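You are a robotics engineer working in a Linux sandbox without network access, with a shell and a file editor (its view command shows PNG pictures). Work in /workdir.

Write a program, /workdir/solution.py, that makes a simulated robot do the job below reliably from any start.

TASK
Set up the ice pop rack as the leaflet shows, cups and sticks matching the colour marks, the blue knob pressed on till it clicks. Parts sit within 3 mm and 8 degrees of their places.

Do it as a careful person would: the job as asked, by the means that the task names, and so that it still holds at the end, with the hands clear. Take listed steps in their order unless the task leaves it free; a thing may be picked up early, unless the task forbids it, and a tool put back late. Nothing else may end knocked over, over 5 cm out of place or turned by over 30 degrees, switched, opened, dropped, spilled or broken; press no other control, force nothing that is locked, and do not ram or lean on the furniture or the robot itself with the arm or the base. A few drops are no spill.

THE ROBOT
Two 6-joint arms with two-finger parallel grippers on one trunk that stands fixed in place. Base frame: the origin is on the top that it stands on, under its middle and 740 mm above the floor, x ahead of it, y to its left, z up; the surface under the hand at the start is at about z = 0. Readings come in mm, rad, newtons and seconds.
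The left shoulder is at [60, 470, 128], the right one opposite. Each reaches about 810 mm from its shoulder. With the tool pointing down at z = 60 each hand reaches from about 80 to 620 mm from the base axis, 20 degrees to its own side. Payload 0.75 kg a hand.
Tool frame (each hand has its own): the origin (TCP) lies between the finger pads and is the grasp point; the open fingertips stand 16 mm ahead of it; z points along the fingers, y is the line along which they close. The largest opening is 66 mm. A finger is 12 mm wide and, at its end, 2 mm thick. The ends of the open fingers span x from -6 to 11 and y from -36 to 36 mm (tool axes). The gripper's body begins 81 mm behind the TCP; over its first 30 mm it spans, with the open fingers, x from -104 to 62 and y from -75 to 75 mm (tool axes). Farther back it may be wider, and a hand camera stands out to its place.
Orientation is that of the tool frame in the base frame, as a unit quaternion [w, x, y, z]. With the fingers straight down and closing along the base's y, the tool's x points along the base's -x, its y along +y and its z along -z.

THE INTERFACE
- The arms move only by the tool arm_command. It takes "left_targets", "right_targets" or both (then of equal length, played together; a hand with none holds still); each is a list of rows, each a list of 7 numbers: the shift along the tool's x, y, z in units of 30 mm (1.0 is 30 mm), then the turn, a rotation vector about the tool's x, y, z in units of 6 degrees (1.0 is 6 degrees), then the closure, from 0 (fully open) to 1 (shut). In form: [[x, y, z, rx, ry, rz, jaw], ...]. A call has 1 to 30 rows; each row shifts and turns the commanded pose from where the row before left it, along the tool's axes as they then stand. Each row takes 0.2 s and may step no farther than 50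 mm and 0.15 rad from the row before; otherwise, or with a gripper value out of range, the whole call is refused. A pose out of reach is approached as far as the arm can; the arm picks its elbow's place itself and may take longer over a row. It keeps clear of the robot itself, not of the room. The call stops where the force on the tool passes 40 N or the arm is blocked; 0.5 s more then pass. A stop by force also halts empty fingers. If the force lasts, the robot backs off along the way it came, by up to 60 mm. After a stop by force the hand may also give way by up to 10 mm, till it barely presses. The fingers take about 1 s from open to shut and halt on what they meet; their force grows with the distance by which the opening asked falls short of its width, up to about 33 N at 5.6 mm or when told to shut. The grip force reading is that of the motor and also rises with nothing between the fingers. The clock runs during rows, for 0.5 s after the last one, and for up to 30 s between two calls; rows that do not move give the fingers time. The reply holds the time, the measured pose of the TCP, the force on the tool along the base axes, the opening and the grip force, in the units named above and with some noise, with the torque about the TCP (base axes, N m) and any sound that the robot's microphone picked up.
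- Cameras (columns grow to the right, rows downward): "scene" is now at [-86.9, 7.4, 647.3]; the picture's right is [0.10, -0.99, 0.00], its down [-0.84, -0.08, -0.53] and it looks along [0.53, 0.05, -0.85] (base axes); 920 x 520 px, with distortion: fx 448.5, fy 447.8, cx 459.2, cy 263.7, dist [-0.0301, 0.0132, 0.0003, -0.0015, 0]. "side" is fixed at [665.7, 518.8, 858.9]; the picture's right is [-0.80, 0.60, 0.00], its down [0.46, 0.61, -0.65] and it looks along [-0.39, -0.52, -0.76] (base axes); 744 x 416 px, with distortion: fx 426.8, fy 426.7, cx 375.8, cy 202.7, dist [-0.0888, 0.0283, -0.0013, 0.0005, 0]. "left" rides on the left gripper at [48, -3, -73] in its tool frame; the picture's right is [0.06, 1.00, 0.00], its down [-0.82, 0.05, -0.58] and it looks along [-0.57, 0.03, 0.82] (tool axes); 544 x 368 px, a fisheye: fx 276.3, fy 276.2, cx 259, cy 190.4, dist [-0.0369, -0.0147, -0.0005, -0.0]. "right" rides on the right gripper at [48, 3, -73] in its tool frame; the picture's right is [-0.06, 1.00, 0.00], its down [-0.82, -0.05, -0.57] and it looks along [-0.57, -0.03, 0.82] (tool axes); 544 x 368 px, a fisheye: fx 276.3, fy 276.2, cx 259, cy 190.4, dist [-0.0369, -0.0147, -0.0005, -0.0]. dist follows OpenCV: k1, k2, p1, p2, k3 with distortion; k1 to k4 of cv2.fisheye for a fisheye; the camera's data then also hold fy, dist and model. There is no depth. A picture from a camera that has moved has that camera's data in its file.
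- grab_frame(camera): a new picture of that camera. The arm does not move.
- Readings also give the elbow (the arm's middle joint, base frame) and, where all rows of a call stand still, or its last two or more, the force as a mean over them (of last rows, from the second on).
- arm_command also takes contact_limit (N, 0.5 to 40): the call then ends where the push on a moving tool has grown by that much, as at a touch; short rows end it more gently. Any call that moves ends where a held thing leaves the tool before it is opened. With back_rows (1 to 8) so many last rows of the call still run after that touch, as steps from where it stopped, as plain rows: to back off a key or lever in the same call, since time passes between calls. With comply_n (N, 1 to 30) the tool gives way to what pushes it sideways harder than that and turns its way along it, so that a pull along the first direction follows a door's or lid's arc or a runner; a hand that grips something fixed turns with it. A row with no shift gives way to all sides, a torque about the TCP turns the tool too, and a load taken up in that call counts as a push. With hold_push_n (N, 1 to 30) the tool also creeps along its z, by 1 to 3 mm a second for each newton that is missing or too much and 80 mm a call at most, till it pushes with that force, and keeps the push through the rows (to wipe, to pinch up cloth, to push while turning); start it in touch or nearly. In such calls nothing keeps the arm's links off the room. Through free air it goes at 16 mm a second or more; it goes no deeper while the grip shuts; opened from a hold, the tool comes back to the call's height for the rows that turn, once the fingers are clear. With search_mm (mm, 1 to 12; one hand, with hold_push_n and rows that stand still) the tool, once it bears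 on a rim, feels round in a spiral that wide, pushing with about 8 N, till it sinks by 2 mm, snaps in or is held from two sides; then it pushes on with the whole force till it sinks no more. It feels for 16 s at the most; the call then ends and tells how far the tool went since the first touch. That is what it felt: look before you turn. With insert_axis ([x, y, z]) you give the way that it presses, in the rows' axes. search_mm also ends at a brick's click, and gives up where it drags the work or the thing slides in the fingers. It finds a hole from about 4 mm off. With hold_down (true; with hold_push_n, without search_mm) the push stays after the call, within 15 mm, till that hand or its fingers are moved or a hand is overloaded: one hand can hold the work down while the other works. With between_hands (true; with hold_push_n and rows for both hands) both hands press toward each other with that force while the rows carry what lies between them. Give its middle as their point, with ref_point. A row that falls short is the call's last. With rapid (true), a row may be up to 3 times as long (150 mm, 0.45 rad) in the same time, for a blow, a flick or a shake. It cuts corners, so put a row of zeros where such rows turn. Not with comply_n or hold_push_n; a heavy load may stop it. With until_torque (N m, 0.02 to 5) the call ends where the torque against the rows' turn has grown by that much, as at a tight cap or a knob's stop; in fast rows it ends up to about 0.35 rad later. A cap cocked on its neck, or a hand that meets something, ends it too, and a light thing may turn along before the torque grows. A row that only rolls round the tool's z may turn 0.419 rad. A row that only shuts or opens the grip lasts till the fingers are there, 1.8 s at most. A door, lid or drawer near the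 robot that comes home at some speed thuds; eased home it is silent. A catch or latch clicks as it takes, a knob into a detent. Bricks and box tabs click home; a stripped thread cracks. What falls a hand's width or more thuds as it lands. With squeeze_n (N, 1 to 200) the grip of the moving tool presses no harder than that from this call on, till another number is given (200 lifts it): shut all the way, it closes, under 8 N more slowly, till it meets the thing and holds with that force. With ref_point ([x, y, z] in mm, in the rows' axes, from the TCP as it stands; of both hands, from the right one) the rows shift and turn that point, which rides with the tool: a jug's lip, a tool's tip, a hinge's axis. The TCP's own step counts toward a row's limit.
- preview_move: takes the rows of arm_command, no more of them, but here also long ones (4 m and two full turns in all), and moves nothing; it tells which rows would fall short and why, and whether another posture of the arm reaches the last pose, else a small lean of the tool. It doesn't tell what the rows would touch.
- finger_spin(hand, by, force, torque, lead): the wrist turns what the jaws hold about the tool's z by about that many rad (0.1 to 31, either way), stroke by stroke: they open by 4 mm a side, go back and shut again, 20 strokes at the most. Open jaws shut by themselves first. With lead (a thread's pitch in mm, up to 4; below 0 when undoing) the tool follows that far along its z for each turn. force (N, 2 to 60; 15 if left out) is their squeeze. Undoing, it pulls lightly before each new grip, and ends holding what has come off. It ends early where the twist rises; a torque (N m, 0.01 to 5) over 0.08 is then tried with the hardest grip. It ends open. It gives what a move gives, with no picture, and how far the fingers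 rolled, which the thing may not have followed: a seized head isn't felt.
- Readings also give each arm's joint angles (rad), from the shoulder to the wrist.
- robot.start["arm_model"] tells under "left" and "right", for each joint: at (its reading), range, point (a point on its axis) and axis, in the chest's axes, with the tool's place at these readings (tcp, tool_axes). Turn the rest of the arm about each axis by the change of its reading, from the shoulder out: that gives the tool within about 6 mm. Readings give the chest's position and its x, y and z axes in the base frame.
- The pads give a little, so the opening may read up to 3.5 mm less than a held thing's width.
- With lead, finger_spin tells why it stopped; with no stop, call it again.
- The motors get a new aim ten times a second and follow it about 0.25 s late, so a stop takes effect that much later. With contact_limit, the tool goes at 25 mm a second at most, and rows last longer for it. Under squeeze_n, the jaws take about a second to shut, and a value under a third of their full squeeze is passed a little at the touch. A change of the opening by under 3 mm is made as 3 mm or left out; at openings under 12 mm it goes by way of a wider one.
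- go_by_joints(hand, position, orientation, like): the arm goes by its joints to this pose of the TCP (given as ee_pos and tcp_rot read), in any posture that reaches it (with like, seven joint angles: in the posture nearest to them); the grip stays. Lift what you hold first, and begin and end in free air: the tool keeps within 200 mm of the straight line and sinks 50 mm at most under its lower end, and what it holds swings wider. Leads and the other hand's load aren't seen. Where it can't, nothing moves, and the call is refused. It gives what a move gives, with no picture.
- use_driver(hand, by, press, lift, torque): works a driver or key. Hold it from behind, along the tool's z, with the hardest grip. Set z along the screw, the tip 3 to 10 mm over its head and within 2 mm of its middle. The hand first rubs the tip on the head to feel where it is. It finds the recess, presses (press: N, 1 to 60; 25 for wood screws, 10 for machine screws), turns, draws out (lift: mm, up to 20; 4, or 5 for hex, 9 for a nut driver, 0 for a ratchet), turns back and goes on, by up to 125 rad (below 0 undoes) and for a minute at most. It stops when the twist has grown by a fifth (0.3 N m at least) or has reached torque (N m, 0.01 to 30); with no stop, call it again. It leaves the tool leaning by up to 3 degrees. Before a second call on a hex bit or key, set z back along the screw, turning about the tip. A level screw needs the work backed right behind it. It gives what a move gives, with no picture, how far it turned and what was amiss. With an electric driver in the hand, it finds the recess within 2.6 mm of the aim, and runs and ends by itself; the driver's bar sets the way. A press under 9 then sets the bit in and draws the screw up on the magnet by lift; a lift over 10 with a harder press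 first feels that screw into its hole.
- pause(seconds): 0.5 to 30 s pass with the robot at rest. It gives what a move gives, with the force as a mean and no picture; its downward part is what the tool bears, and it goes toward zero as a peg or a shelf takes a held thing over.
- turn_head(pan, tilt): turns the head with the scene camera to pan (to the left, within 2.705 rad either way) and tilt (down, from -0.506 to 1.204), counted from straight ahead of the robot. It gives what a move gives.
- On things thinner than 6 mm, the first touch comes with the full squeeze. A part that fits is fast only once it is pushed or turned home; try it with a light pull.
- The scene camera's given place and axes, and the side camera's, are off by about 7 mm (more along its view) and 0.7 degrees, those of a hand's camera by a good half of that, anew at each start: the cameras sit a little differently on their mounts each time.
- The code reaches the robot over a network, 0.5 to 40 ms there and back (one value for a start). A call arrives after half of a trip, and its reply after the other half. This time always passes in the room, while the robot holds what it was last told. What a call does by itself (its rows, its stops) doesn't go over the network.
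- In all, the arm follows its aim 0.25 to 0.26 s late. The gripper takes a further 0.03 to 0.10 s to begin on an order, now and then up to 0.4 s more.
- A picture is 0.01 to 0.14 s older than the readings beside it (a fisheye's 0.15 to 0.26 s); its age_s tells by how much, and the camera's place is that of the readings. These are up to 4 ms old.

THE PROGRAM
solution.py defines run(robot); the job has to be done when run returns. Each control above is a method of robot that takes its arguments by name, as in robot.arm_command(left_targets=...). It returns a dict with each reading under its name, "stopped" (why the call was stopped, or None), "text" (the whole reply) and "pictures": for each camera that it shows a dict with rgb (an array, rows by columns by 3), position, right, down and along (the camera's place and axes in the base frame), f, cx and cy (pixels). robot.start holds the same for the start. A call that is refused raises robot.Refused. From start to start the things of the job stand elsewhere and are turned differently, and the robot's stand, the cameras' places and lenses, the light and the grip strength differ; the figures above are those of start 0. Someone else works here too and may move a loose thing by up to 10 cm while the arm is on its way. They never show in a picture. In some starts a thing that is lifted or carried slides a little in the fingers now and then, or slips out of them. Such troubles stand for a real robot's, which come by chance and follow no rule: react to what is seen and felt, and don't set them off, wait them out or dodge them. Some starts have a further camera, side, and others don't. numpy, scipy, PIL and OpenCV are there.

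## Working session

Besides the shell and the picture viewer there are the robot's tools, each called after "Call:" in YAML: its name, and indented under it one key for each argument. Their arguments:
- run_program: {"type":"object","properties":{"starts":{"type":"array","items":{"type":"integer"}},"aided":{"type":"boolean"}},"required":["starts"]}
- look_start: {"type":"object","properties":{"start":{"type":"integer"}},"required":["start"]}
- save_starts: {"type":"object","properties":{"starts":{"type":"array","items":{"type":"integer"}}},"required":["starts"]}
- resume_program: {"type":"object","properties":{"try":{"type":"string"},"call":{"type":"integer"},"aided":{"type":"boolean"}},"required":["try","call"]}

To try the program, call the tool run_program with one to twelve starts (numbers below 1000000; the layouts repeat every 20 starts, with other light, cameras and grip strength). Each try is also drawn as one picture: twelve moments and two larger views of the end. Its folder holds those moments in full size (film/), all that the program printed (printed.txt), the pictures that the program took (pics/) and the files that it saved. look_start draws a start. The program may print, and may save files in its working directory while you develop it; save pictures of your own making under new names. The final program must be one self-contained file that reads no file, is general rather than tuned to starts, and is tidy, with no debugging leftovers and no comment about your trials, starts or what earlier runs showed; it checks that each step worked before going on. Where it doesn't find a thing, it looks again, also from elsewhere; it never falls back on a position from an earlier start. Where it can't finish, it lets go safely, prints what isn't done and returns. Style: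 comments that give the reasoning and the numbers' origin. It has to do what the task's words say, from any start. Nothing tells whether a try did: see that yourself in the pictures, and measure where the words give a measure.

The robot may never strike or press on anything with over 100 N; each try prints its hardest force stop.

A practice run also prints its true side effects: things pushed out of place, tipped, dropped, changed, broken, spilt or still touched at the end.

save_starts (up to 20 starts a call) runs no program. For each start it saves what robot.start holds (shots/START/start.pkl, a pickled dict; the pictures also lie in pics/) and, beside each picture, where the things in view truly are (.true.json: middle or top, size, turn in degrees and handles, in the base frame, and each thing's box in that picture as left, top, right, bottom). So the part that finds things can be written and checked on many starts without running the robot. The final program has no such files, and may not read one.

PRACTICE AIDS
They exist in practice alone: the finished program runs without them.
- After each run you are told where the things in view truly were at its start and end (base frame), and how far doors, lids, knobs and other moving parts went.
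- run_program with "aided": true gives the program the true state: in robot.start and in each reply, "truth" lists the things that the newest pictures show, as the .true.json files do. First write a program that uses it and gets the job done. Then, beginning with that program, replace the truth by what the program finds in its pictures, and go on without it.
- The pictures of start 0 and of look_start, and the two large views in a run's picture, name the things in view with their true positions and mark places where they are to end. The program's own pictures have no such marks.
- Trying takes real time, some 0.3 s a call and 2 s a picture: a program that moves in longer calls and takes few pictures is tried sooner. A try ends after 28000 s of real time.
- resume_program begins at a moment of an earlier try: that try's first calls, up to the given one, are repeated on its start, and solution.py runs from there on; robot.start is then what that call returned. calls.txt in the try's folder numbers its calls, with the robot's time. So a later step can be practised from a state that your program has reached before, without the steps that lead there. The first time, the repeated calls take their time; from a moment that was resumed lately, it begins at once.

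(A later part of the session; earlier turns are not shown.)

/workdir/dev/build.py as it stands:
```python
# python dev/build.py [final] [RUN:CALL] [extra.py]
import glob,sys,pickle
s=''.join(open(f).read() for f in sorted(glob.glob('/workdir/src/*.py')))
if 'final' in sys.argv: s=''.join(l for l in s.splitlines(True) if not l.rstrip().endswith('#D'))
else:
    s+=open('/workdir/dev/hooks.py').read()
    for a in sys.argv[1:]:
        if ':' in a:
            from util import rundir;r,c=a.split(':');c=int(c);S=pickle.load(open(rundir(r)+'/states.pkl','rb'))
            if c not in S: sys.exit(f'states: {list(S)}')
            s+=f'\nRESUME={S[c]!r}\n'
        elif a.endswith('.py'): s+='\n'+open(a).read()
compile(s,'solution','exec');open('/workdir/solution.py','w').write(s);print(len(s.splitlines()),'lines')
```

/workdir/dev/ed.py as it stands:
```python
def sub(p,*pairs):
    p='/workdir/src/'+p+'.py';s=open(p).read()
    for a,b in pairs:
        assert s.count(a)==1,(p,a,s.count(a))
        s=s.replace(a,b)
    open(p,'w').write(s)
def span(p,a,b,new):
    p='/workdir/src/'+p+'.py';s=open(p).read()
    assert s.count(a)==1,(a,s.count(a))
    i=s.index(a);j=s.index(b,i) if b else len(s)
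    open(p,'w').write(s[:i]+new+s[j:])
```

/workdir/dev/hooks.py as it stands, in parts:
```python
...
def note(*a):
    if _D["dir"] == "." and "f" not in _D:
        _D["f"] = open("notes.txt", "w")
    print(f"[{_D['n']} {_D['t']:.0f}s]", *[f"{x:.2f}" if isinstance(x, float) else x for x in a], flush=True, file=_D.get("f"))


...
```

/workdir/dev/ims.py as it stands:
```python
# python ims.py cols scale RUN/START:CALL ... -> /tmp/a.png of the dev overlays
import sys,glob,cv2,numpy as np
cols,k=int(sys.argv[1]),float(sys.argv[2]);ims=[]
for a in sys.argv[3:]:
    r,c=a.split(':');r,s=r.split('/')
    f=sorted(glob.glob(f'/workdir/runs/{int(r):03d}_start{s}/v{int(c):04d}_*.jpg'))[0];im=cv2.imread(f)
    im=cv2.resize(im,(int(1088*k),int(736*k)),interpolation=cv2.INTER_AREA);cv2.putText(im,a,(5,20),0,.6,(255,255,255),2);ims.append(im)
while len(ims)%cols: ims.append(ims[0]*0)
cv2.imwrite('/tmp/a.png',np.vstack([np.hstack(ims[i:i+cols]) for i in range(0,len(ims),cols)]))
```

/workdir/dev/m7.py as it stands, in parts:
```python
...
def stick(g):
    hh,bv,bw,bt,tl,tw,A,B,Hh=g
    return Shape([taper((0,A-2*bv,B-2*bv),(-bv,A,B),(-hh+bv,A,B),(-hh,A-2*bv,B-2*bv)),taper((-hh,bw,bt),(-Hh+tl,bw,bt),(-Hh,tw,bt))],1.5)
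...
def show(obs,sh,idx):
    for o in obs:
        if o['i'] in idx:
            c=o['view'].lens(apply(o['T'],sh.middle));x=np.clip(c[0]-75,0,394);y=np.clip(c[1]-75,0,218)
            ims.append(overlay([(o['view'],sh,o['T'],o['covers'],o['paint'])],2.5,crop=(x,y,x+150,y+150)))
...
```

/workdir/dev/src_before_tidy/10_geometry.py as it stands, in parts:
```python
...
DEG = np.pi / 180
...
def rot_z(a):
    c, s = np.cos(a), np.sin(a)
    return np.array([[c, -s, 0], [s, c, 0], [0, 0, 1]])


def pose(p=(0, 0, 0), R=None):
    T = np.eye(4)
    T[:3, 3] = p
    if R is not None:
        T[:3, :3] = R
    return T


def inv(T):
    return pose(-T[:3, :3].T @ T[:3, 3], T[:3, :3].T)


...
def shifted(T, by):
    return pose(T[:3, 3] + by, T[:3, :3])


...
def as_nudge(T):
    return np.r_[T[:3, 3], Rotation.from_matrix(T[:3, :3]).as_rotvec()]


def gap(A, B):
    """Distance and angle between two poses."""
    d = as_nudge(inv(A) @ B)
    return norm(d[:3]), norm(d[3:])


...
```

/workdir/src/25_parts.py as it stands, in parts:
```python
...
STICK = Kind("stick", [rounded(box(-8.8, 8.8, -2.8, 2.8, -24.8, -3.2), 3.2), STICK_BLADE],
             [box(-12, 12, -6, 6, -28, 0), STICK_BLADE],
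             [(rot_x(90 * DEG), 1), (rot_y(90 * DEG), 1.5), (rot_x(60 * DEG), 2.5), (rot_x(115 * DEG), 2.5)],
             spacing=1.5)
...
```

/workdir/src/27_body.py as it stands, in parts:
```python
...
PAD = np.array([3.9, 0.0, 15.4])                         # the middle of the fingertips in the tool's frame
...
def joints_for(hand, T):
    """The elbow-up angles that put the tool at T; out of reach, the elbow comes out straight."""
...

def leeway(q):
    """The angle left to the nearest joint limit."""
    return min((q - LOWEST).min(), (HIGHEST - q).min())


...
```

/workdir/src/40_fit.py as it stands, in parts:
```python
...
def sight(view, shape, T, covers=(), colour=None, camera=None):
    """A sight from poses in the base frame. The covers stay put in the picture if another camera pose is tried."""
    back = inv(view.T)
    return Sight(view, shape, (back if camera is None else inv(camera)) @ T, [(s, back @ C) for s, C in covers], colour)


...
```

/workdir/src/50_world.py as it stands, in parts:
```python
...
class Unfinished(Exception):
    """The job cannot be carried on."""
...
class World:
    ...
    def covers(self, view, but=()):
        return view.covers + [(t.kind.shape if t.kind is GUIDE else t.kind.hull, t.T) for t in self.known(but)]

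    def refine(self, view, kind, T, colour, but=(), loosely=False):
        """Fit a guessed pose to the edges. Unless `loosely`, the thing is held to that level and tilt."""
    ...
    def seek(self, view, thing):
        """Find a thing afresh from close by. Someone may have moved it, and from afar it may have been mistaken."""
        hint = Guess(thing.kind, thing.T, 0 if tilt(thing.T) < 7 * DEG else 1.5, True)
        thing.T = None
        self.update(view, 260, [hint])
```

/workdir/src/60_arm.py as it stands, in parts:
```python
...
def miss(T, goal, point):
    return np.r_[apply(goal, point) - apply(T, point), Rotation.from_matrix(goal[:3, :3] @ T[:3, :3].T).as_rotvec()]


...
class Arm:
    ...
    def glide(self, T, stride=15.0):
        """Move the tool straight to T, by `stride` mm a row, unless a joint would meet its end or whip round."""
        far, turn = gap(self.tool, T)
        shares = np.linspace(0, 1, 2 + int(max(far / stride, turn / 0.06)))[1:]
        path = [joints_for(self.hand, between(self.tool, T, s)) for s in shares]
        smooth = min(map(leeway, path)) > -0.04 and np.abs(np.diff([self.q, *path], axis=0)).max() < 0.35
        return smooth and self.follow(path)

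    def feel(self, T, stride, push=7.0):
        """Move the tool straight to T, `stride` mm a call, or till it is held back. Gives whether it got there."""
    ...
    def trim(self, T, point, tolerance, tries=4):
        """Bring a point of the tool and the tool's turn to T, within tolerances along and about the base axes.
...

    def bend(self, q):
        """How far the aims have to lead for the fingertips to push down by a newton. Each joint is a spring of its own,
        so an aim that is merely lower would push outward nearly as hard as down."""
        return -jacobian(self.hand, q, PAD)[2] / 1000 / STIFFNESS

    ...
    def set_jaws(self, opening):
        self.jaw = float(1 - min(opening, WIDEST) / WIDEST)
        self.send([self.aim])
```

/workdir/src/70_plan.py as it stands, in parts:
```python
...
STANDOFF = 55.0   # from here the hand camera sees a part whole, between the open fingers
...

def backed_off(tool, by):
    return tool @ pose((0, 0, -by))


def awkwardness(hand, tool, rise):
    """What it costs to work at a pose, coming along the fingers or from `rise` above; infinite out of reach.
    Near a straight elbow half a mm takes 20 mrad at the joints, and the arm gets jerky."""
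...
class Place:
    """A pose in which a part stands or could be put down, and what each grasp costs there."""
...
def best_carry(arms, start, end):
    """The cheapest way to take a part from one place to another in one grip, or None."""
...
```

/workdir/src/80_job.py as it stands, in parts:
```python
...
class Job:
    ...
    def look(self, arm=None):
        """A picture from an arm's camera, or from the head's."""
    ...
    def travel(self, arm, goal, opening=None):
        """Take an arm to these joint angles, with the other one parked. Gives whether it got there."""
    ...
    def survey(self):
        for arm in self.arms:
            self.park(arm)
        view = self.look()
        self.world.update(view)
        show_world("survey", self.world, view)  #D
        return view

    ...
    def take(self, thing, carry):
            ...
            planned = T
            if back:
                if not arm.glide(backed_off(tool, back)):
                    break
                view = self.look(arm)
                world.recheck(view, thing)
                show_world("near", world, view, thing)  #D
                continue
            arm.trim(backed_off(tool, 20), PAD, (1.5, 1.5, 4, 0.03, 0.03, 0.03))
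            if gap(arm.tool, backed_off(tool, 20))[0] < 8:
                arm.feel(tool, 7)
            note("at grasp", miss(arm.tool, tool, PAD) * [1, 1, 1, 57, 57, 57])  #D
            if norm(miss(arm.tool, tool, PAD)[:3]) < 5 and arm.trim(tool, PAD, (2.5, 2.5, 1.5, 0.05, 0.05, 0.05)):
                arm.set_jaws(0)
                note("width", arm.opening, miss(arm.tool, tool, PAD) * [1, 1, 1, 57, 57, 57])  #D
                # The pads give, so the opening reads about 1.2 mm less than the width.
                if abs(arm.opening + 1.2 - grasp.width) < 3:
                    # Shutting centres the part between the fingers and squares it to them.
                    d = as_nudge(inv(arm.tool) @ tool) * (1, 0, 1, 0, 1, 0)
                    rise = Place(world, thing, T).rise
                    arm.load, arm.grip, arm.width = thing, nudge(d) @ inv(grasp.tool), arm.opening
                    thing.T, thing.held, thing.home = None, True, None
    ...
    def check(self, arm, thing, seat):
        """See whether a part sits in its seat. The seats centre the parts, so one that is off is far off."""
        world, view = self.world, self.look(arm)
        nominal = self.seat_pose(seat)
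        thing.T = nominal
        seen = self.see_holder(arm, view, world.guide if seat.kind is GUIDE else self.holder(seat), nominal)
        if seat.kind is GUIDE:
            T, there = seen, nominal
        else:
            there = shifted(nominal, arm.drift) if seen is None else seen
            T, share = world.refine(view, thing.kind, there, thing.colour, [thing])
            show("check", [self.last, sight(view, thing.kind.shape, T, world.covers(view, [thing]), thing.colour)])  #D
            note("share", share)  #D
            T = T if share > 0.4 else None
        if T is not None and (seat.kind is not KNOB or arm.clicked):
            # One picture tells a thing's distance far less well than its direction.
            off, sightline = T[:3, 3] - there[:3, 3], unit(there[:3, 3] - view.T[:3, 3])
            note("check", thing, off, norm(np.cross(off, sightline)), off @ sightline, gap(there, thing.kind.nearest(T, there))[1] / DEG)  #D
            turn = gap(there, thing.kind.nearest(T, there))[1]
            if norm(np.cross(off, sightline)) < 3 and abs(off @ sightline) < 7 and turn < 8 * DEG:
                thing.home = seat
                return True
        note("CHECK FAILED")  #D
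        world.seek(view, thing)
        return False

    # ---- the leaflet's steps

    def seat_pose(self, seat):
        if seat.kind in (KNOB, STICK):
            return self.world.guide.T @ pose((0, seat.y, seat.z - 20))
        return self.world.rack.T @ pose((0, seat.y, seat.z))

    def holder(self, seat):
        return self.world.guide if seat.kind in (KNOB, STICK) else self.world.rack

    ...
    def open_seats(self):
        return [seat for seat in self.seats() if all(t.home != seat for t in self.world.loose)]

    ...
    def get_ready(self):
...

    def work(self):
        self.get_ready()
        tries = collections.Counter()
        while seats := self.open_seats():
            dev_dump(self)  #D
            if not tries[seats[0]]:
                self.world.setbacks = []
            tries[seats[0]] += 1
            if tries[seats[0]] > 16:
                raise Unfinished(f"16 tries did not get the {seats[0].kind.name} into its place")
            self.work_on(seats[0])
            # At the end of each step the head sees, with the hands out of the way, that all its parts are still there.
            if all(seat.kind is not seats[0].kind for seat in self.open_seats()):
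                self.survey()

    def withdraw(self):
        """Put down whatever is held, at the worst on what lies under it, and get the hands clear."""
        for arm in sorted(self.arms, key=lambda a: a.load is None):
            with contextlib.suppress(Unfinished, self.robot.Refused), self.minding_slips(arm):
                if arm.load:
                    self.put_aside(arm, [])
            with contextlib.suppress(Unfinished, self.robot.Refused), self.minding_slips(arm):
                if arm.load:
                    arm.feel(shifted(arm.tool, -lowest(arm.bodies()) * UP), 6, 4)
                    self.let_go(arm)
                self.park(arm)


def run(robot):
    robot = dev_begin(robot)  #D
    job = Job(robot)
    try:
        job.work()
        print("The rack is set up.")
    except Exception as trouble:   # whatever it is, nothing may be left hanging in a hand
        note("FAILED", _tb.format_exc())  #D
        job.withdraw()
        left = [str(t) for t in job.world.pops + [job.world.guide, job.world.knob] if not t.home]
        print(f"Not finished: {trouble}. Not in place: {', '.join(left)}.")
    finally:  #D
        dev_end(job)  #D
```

Call:
resume_program:
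  try: "024_start107"
  call: 420

```text
start 107: the program ran to its end; ended at 651 s after 49 calls; force stops 0; side effects: none; picture: runs/025_start107/film.png
truly, at the start (base frame, mm): red ice pop cup middle [268.0, 420.0, 37.0], turned 27.0 degrees; red ice pop stick middle [248.0, -483.0, 48.0], turned -103.0 degrees; yellow ice pop cup middle [129.0, 157.0, 37.0], turned -132.0 degrees; yellow ice pop stick middle [429.0, -284.0, 48.0], turned -102.0 degrees; green ice pop cup middle [447.0, -51.0, 37.0], turned 151.0 degrees; green ice pop stick middle [271.0, -382.0, 48.0], turned -103.0 degrees; yellow ice pop cup middle [486.0, 200.0, 37.0], turned 19.0 degrees; yellow ice pop stick middle [259.0, -433.0, 48.0], turned -103.0 degrees; green ice pop cup middle [341.0, 364.0, 37.0], turned 23.0 degrees; green ice pop stick middle [407.0, -386.0, 48.0], turned -102.0 degrees; red ice pop cup middle [430.0, -183.0, 37.0], turned 134.0 degrees; red ice pop stick middle [418.0, -335.0, 48.0], turned -102.0 degrees; stick guide middle [195.0, -58.0, 18.0], turned -77.0 degrees; lock knob middle [70.0, -216.0, 13.0], turned 18.0 degrees; cup rest middle [335.0, 205.0, 33.0], turned -90.0 degrees; cup rest middle [220.0, 205.0, 33.0], turned -90.0 degrees
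truly, at the end (base frame, mm): red ice pop cup middle [330.0, 7.0, 49.0], turned -91.0 degrees; red ice pop stick middle [248.0, -483.0, 48.0], turned -103.0 degrees; yellow ice pop cup middle [330.0, -132.0, 49.0], turned -91.0 degrees; yellow ice pop stick middle [330.0, -30.0, 80.0], turned -80.0 degrees; green ice pop cup middle [330.0, -171.0, 49.0], turned 90.0 degrees; green ice pop stick middle [330.0, -69.0, 80.0], turned -90.0 degrees; yellow ice pop cup middle [330.0, -30.0, 49.0], turned -90.0 degrees; yellow ice pop stick middle [330.0, -132.0, 80.0], turned -99.0 degrees; green ice pop cup middle [329.0, -68.0, 49.0], turned -90.0 degrees; green ice pop stick middle [330.0, -170.0, 80.0], turned -81.0 degrees; red ice pop cup middle [331.0, -208.0, 49.0], turned -90.0 degrees; red ice pop stick middle [331.0, 8.0, 80.0], turned -96.0 degrees; stick guide middle [330.0, -100.0, 90.0], turned -90.0 degrees; lock knob middle [330.0, -100.0, 108.0], turned -28.0 degrees; stick rest middle [259.0, -432.0, 31.0], turned -103.0 degrees; stick rest middle [418.0, -335.0, 31.0], turned -102.0 degrees
Not finished: experiment. Not in place: the red stick.
```

```bash
cd /workdir; grep -E "twisted|seen" runs/025_start107/notes.txt; python dev/ims.py 2 0.7 24/103:558 24/103:532 24/107:464 24/107:393
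```

```text
[9 602s] twisted -70 [-0.07  0.75  0.23  0.3   0.95 10.77] 22.90
[12 605s] seen 9.00 0.82
[20 614s] twisted -32 [ -1.11   1.89  -0.11   0.03  -0.64 -11.48] 22.80
[23 618s] seen -10.55 0.62
[31 628s] twisted 70 [-1.51  0.64 -0.74 -0.18  0.87 10.29] 23.10
[34 631s] seen 9.50 0.59
[45 644s] twisted 108 [  1.13   0.5    0.44   0.17   0.04 -12.9 ] 22.80
[48 647s] seen -7.37 0.88
```

View /tmp/a.png

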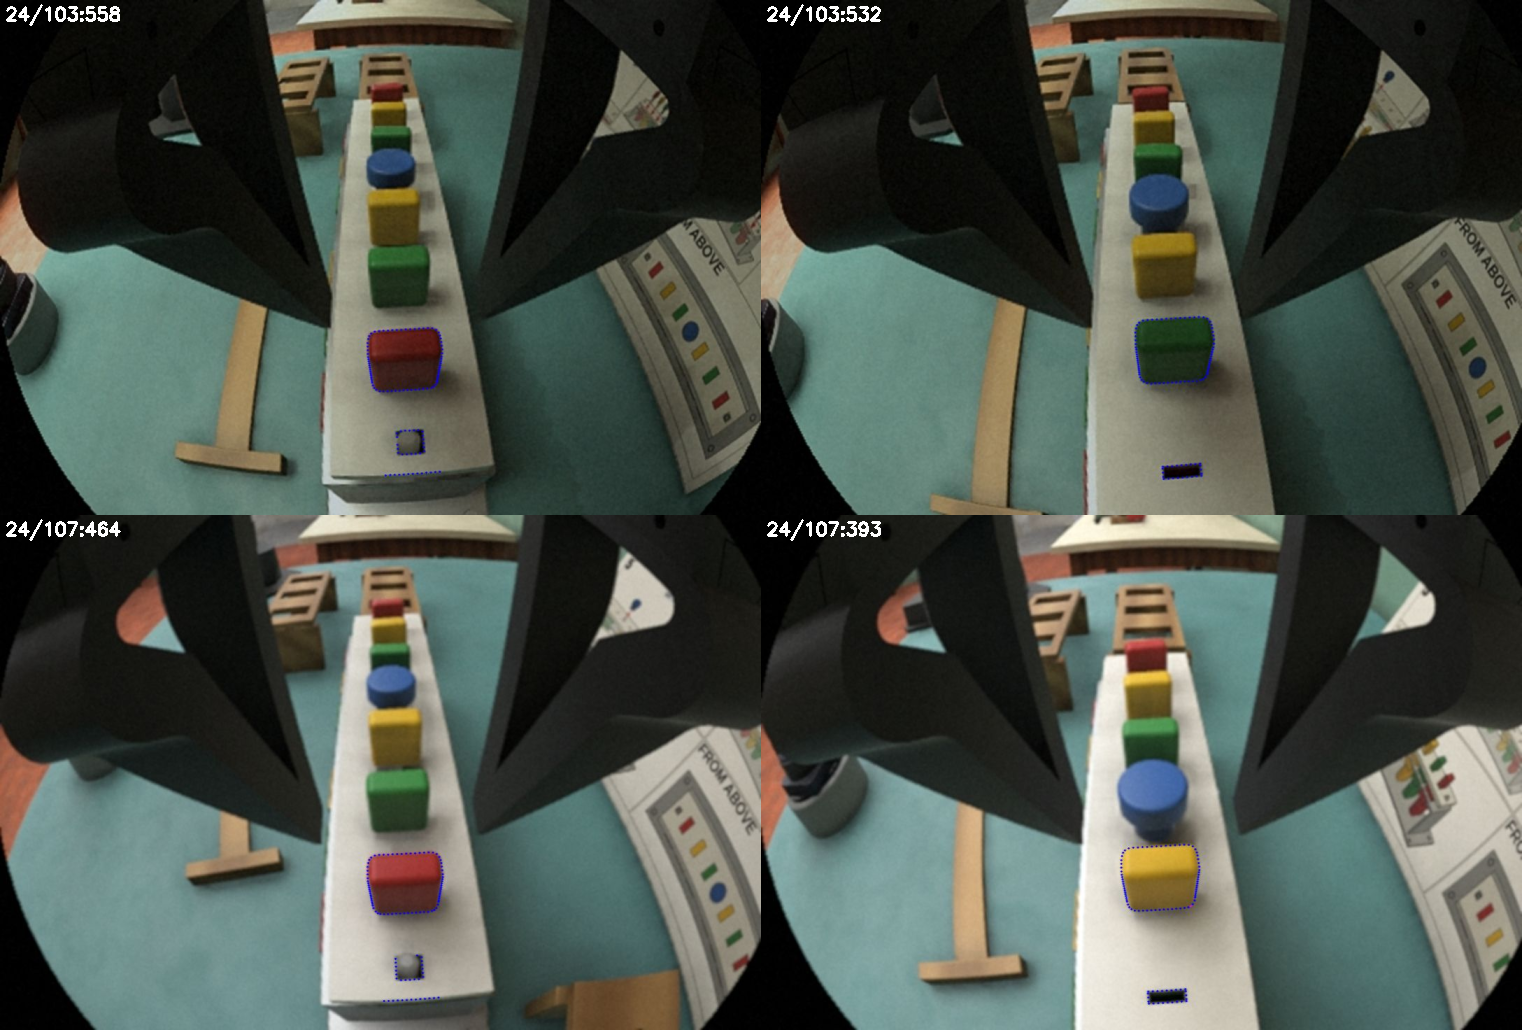

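```bash
cd /workdir; cat > dev/_e.py <<'E'
from ed import *
sub('60_arm',("""    def bend(self, q):
""","""    def close_in(self, T):
        \"\"\"Bring the open fingers from about 20 mm back to a grasp at T. Gives whether they got there.\"\"\"
        self.trim(backed_off(T, 20), PAD, (1.5, 1.5, 4, 0.03, 0.03, 0.03))
        if gap(self.tool, backed_off(T, 20))[0] < 8:
            self.feel(T, 7)
        note("at grasp", miss(self.tool, T, PAD) * [1, 1, 1, 57, 57, 57])  #D
        return norm(miss(self.tool, T, PAD)[:3]) < 5 and self.trim(T, PAD, (2.5, 2.5, 1.5, 0.05, 0.05, 0.05))

    def bend(self, q):
"""))
sub('70_plan',("""def backed_off(tool, by):
    return tool @ pose((0, 0, -by))


""",""))
sub('27_body',("""def leeway(q):
""","""def backed_off(tool, by):
    return tool @ pose((0, 0, -by))


def leeway(q):
"""))
sub('80_job',("""            arm.trim(backed_off(tool, 20), PAD, (1.5, 1.5, 4, 0.03, 0.03, 0.03))
            if gap(arm.tool, backed_off(tool, 20))[0] < 8:
                arm.feel(tool, 7)
            note("at grasp", miss(arm.tool, tool, PAD) * [1, 1, 1, 57, 57, 57])  #D
            if norm(miss(arm.tool, tool, PAD)[:3]) < 5 and arm.trim(tool, PAD, (2.5, 2.5, 1.5, 0.05, 0.05, 0.05)):
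""","""            if arm.close_in(tool):
"""),
("""    # ---- the leaflet's steps
""","""    def review(self, stick):
        \"\"\"Look at a seated stick once more: each one that goes in jogs the others, and a slot lets its stick turn
        by 10 degrees. Shutting the fingers on the handle squares it. Gives whether it was found right.\"\"\"
        world, place = self.world, Place(self.world, stick, stick.T, self.world.guide)
        carry = best_carry(self.arms, place, place)
        if not carry:
            return True
        arm, grasp = carry.arm, carry.grasp
        note("===== review", stick, stick.home.y, arm.hand, grasp.width, round(grasp.lean / DEG), round(float(carry.cost), 1))  #D
        if not self.travel(arm, joints_for(arm.hand, backed_off(carry.tool, STANDOFF)), grasp.opening):
            return False
        view = self.look(arm)
        T, share = world.refine(view, STICK, shifted(carry.end, arm.drift), stick.colour, [stick])
        show("review", [sight(view, STICK.shape, T, world.covers(view, [stick]), stick.colour)])  #D
        note("turned", as_nudge(inv(carry.end) @ T) * [1, 1, 1, 57, 57, 57], share)  #D
        if share < 0.4 or gap(T, carry.end)[0] > 9:
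            note("CHECK FAILED")  #D
            stick.home = None
            world.seek(view, stick)
            return False
        # The task allows 8 degrees, and the picture tells the turn to within 2.
        if gap(T, carry.end)[1] < 5 * DEG:
            return True
        tool = pose(T[:3, 3], carry.end[:3, :3]) @ grasp.tool
        if arm.glide(backed_off(tool, 22)) and arm.close_in(tool):
            arm.set_jaws(0)
            note("SQUARED", arm.opening)  #D
            arm.set_jaws(grasp.opening)
        arm.glide(backed_off(tool, STANDOFF - 10), 8)
        return False

    # ---- the leaflet's steps
"""),
("and turn < 8 * DEG:","and turn < 12 * DEG:"),
("""    def work(self):
        self.get_ready()
        tries = collections.Counter()
""","""    def fill_seats(self):
        tries = collections.Counter()
"""),
("""    def withdraw(self):
""","""    def work(self):
        self.get_ready()
        for _ in range(5):
            self.fill_seats()
            sticks = sorted((t for t in self.world.pops if t.kind is STICK), key=lambda t: t.home.y)
            right = [self.review(stick) for stick in sticks]
            self.survey()
            if all(right) and not self.open_seats():
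                return
        raise Unfinished("the sticks were not all seen to stand square in their slots")

    def withdraw(self):
"""),
("""        print(f"Not finished: {trouble}. Not in place: {', '.join(left)}.")""",
"""        print(f"Not finished: {trouble}. Not in place: {', '.join(left) or 'nothing else'}.")"""))
E
dev/py _e.py; grep -n "def run" -A16 src/80_job.py; cat > dev/x_twist.py <<'E'
_fill = Job.fill_seats
def fill_seats(job):
    _fill(job)
    if hasattr(job, "twisted"): return
    job.twisted = True
    w = job.world
    for y, sign in ((-70, 1), (-32, -1), (32, 0.5), (108, -1)):
        thing = next(t for t in w.pops if t.kind is STICK and t.home and t.home.y == y)
        place = Place(w, thing, thing.T, w.guide)
        carry = best_carry(job.arms, place, place); arm = carry.arm
        job.travel(arm, joints_for(arm.hand, backed_off(carry.tool, STANDOFF)), 38)
        view = job.look(arm)
        T, share = w.refine(view, STICK, carry.end, thing.colour, [thing])
        tool = pose(T[:3, 3], carry.end[:3, :3]) @ carry.grasp.tool
        arm.glide(backed_off(tool, 20)); arm.close_in(tool)
        arm.set_jaws(0)
        arm.glide(T @ pose(R=rot_z(sign * 13 * DEG)) @ inv(T) @ arm.tool)
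        note("twisted", y, miss(tool, arm.tool, PAD) * [1, 1, 1, 57, 57, 57], arm.opening)
        arm.set_jaws(40)
        arm.glide(backed_off(arm.tool, STANDOFF - 10), 8)
    job.survey()
Job.fill_seats = fill_seats
E
cd dev; python build.py 24/103:532 x_twist.py
```

```text
603:def run(robot):
604-    robot = dev_begin(robot)  #D
605-    job = Job(robot)
606-    try:
607-        job.work()
608-        print("The rack is set up.")
609-    except Exception as trouble:   # whatever it is, nothing may be left hanging in a hand
610-        note("FAILED", _tb.format_exc())  #D
611-        job.withdraw()
612-        left = [str(t) for t in job.world.pops + [job.world.guide, job.world.knob] if not t.home]
613-        print(f"Not finished: {trouble}. Not in place: {', '.join(left) or 'nothing else'}.")
614-    finally:  #D
615-        dev_end(job)  #D
2318 lines
```

Call:
resume_program:
  try: "024_start103"
  call: 532

```text
start 103: the program ran to its end; ended at 1106 s after 217 calls; force stops 0; side effects: none; picture: runs/026_start103/film.png
truly, at the start (base frame, mm): red ice pop cup middle [195.0, 329.0, 37.0], turned 173.0 degrees; red ice pop stick middle [253.0, -317.0, 48.0], turned -111.0 degrees; yellow ice pop cup middle [153.0, 166.0, 37.0], turned -55.0 degrees; yellow ice pop stick middle [548.0, -204.0, 48.0], turned -105.0 degrees; green ice pop cup middle [485.0, 44.0, 37.0], turned -133.0 degrees; green ice pop stick middle [290.0, -220.0, 48.0], turned -111.0 degrees; yellow ice pop cup middle [454.0, 241.0, 13.0], turned 36.0 degrees; yellow ice pop stick middle [272.0, -269.0, 48.0], turned -111.0 degrees; green ice pop cup middle [475.0, 361.0, 37.0], turned 72.0 degrees; green ice pop stick middle [521.0, -304.0, 48.0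], turned -105.0 degrees; red ice pop cup middle [52.0, 151.0, 37.0], turned -28.0 degrees; red ice pop stick middle [534.0, -254.0, 48.0], turned -105.0 degrees; stick guide middle [274.0, 15.0, 18.0], turned -89.0 degrees; lock knob middle [417.0, -162.0, 13.0], turned -159.0 degrees; stick rest middle [272.0, -269.0, 31.0], turned -111.0 degrees; cup rest middle [270.0, 355.0, 33.0], turned -90.0 degrees
truly, at the end (base frame, mm): red ice pop cup middle [380.0, 159.0, 49.0], turned 90.0 degrees; red ice pop stick middle [380.0, -58.0, 80.0], turned -90.0 degrees; yellow ice pop cup middle [380.0, 18.0, 49.0], turned -89.0 degrees; yellow ice pop stick middle [380.0, 119.0, 80.0], turned -90.0 degrees; green ice pop cup middle [380.0, -21.0, 49.0], turned -90.0 degrees; green ice pop stick middle [380.0, 82.0, 80.0], turned -86.0 degrees; yellow ice pop cup middle [380.0, 120.0, 49.0], turned 90.0 degrees; yellow ice pop stick middle [379.0, 18.0, 80.0], turned -95.0 degrees; green ice pop cup middle [380.0, 82.0, 49.0], turned -91.0 degrees; green ice pop stick middle [379.0, -19.0, 80.0], turned -88.0 degrees; red ice pop cup middle [379.0, -58.0, 49.0], turned 91.0 degrees; red ice pop stick middle [379.0, 159.0, 80.0], turned -90.0 degrees; stick guide middle [379.0, 50.0, 90.0], turned -90.0 degrees; lock knob middle [380.0, 50.0, 108.0], turned -138.0 degrees; cup rest middle [270.0, 355.0, 33.0], turned -90.0 degrees; cup rest middle [385.0, 355.0, 33.0], turned -90.0 degrees
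The rack is set up.
```

```bash
cd /workdir; grep -nE "review|turned|SQUARED|twisted" runs/026_start103/notes.txt | head -80; cat runs/026_start103/printed.txt | tail -20
```

```text
39:[40 833s] twisted -70 [-0.06  0.41  0.75  0.39  0.68 10.86] 23.00
45:[52 855s] twisted -32 [  0.27  -0.04  -1.42  -0.19   0.6  -10.51] 22.70
50:[62 867s] twisted 32 [ 0.2  -0.12 -0.51 -0.09  0.25  7.04] 23.40
55:[72 880s] twisted 108 [ -0.5    1.16   0.15  -0.05   0.   -12.85] 23.80
57:[76 888s] ===== review the red stick -108 right 24 10 0.20
58:[78 894s] turned [-0.66  0.34  0.83  0.27 -0.04 -0.27] 0.86
59:[78 894s] ===== review the green stick -70 right 24 20 0.60
60:[80 896s] turned [0.3  0.86 0.99 0.17 0.18 8.96] 0.87
66:[86 903s] SQUARED 24.10
67:[88 906s] ===== review the yellow stick -32 left 24 20 0.60
68:[91 915s] turned [ 0.95 -1.52 -0.11  0.04 -0.2  -9.6 ] 0.79
74:[98 924s] SQUARED 23.40
75:[100 927s] ===== review the green stick 32 left 24 10 0.20
76:[102 929s] turned [ 1.05 -0.07  0.84  0.29 -0.17  2.97] 0.84
77:[102 929s] ===== review the yellow stick 70 left 24 10 0.20
78:[104 930s] turned [ 0.91 -0.96  0.72  0.09 -0.16 -0.33] 0.69
79:[104 930s] ===== review the red stick 108 left 24 10 0.20
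80:[106 932s] turned [ 0.34 -0.42  0.68  0.13 -0.   -7.51] 0.92
86:[112 940s] SQUARED 22.70
88:[116 947s] ===== review the red stick -108 right 24 10 0.20
89:[118 952s] turned [-0.69 -0.57  0.8   0.05  0.03 -0.64] 0.90
90:[118 952s] ===== review the green stick -70 right 24 20 0.60
91:[120 954s] turned [-0.14 -0.11  1.12  0.17  0.14  8.35] 0.88
97:[126 962s] SQUARED 23.40
98:[128 965s] ===== review the yellow stick -32 left 24 20 0.60
99:[131 974s] turned [ 0.2  -0.77  0.36 -0.07 -0.12 -5.85] 0.78
105:[137 981s] SQUARED 23.40
106:[139 984s] ===== review the green stick 32 left 24 10 0.20
107:[141 986s] turned [-0.    0.04  0.65  0.19 -0.14  2.82] 0.86
108:[141 986s] ===== review the yellow stick 70 left 24 10 0.20
109:[143 988s] turned [-0.03 -0.5   0.72  0.09 -0.17 -0.44] 0.70
110:[143 988s] ===== review the red stick 108 left 24 10 0.20
111:[145 990s] turned [-1.19  0.65  0.25  0.2   0.07  0.36] 0.90
113:[147 994s] ===== review the red stick -108 right 24 10 0.20
114:[149 1000s] turned [-0.52 -0.38  0.5   0.15 -0.08 -0.53] 0.89
115:[149 1000s] ===== review the green stick -70 right 24 20 0.60
116:[151 1002s] turned [ 1.05 -0.51  0.89  0.2  -0.04  5.9 ] 0.88
122:[157 1009s] SQUARED 23.40
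123:[159 1012s] ===== review the yellow stick -32 left 24 20 0.60
124:[162 1021s] turned [-0.26 -0.74  0.13  0.01 -0.05 -5.65] 0.79
130:[168 1028s] SQUARED 23.40
131:[170 1031s] ===== review the green stick 32 left 24 10 0.20
132:[172 1033s] turned [-0.38  0.17  0.6   0.2  -0.15  3.48] 0.84
133:[172 1033s] ===== review the yellow stick 70 left 24 10 0.20
134:[174 1035s] turned [-0.07 -0.35  0.02  0.1  -0.16  0.  ] 0.74
135:[174 1035s] ===== review the red stick 108 left 24 10 0.20
136:[176 1037s] turned [-1.24  0.75  0.24  0.25  0.01  0.1 ] 0.91
138:[178 1041s] ===== review the red stick -108 right 24 10 0.20
139:[180 1047s] turned [-0.28 -0.05  0.75  0.15 -0.07 -0.57] 0.87
140:[180 1047s] ===== review the green stick -70 right 24 20 0.60
141:[182 1049s] turned [ 1.3  -0.36  1.06  0.12 -0.05  4.98] 0.87
146:[189 1057s] SQUARED 23.00
147:[191 1061s] ===== review the yellow stick -32 left 24 20 0.60
148:[194 1069s] turned [-0.28 -0.26  0.53  0.07 -0.17 -4.85] 0.81
149:[194 1069s] ===== review the green stick 32 left 24 10 0.20
150:[196 1071s] turned [-0.38  0.78  0.81  0.35 -0.18  3.08] 0.81
151:[196 1071s] ===== review the yellow stick 70 left 24 10 0.20
152:[198 1073s] turned [-0.13 -0.79  0.5   0.2  -0.04 -0.52] 0.71
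153:[198 1073s] ===== review the red stick 108 left 24 10 0.20
154:[200 1075s] turned [-1.38  0.87  0.57  0.28 -0.    0.67] 0.91
156:[202 1080s] ===== review the red stick -108 right 24 10 0.20
157:[204 1085s] turned [-0.5   0.09  0.94  0.12 -0.06 -0.48] 0.90
158:[204 1085s] ===== review the green stick -70 right 24 20 0.60
159:[206 1087s] turned [ 1.19 -0.67  1.2   0.15 -0.02  1.17] 0.88
160:[206 1087s] ===== review the yellow stick -32 left 24 20 0.60
161:[209 1096s] turned [-0.49 -0.43  0.26  0.07 -0.14 -4.97] 0.80
162:[209 1096s] ===== review the green stick 32 left 24 10 0.20
163:[211 1098s] turned [-0.55 -0.09  0.47  0.28  0.02  3.39] 0.86
164:[211 1098s] ===== review the yellow stick 70 left 24 10 0.20
165:[213 1100s] turned [-0.15 -0.55  0.65  0.12 -0.14 -0.47] 0.72
166:[213 1100s] ===== review the red stick 108 left 24 10 0.20
167:[215 1102s] turned [-1.07  0.47  0.25  0.22 -0.01  0.1 ] 0.91
The rack is set up.
```

```bash
cd /workdir; wc -l src/*
```

```text
    13 src/00_head.py
    83 src/10_geometry.py
   124 src/20_shapes.py
   102 src/25_parts.py
   117 src/27_body.py
   155 src/30_view.py
   182 src/40_fit.py
   299 src/50_world.py
   230 src/60_arm.py
   267 src/70_plan.py
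   615 src/80_job.py
  2187 total
```

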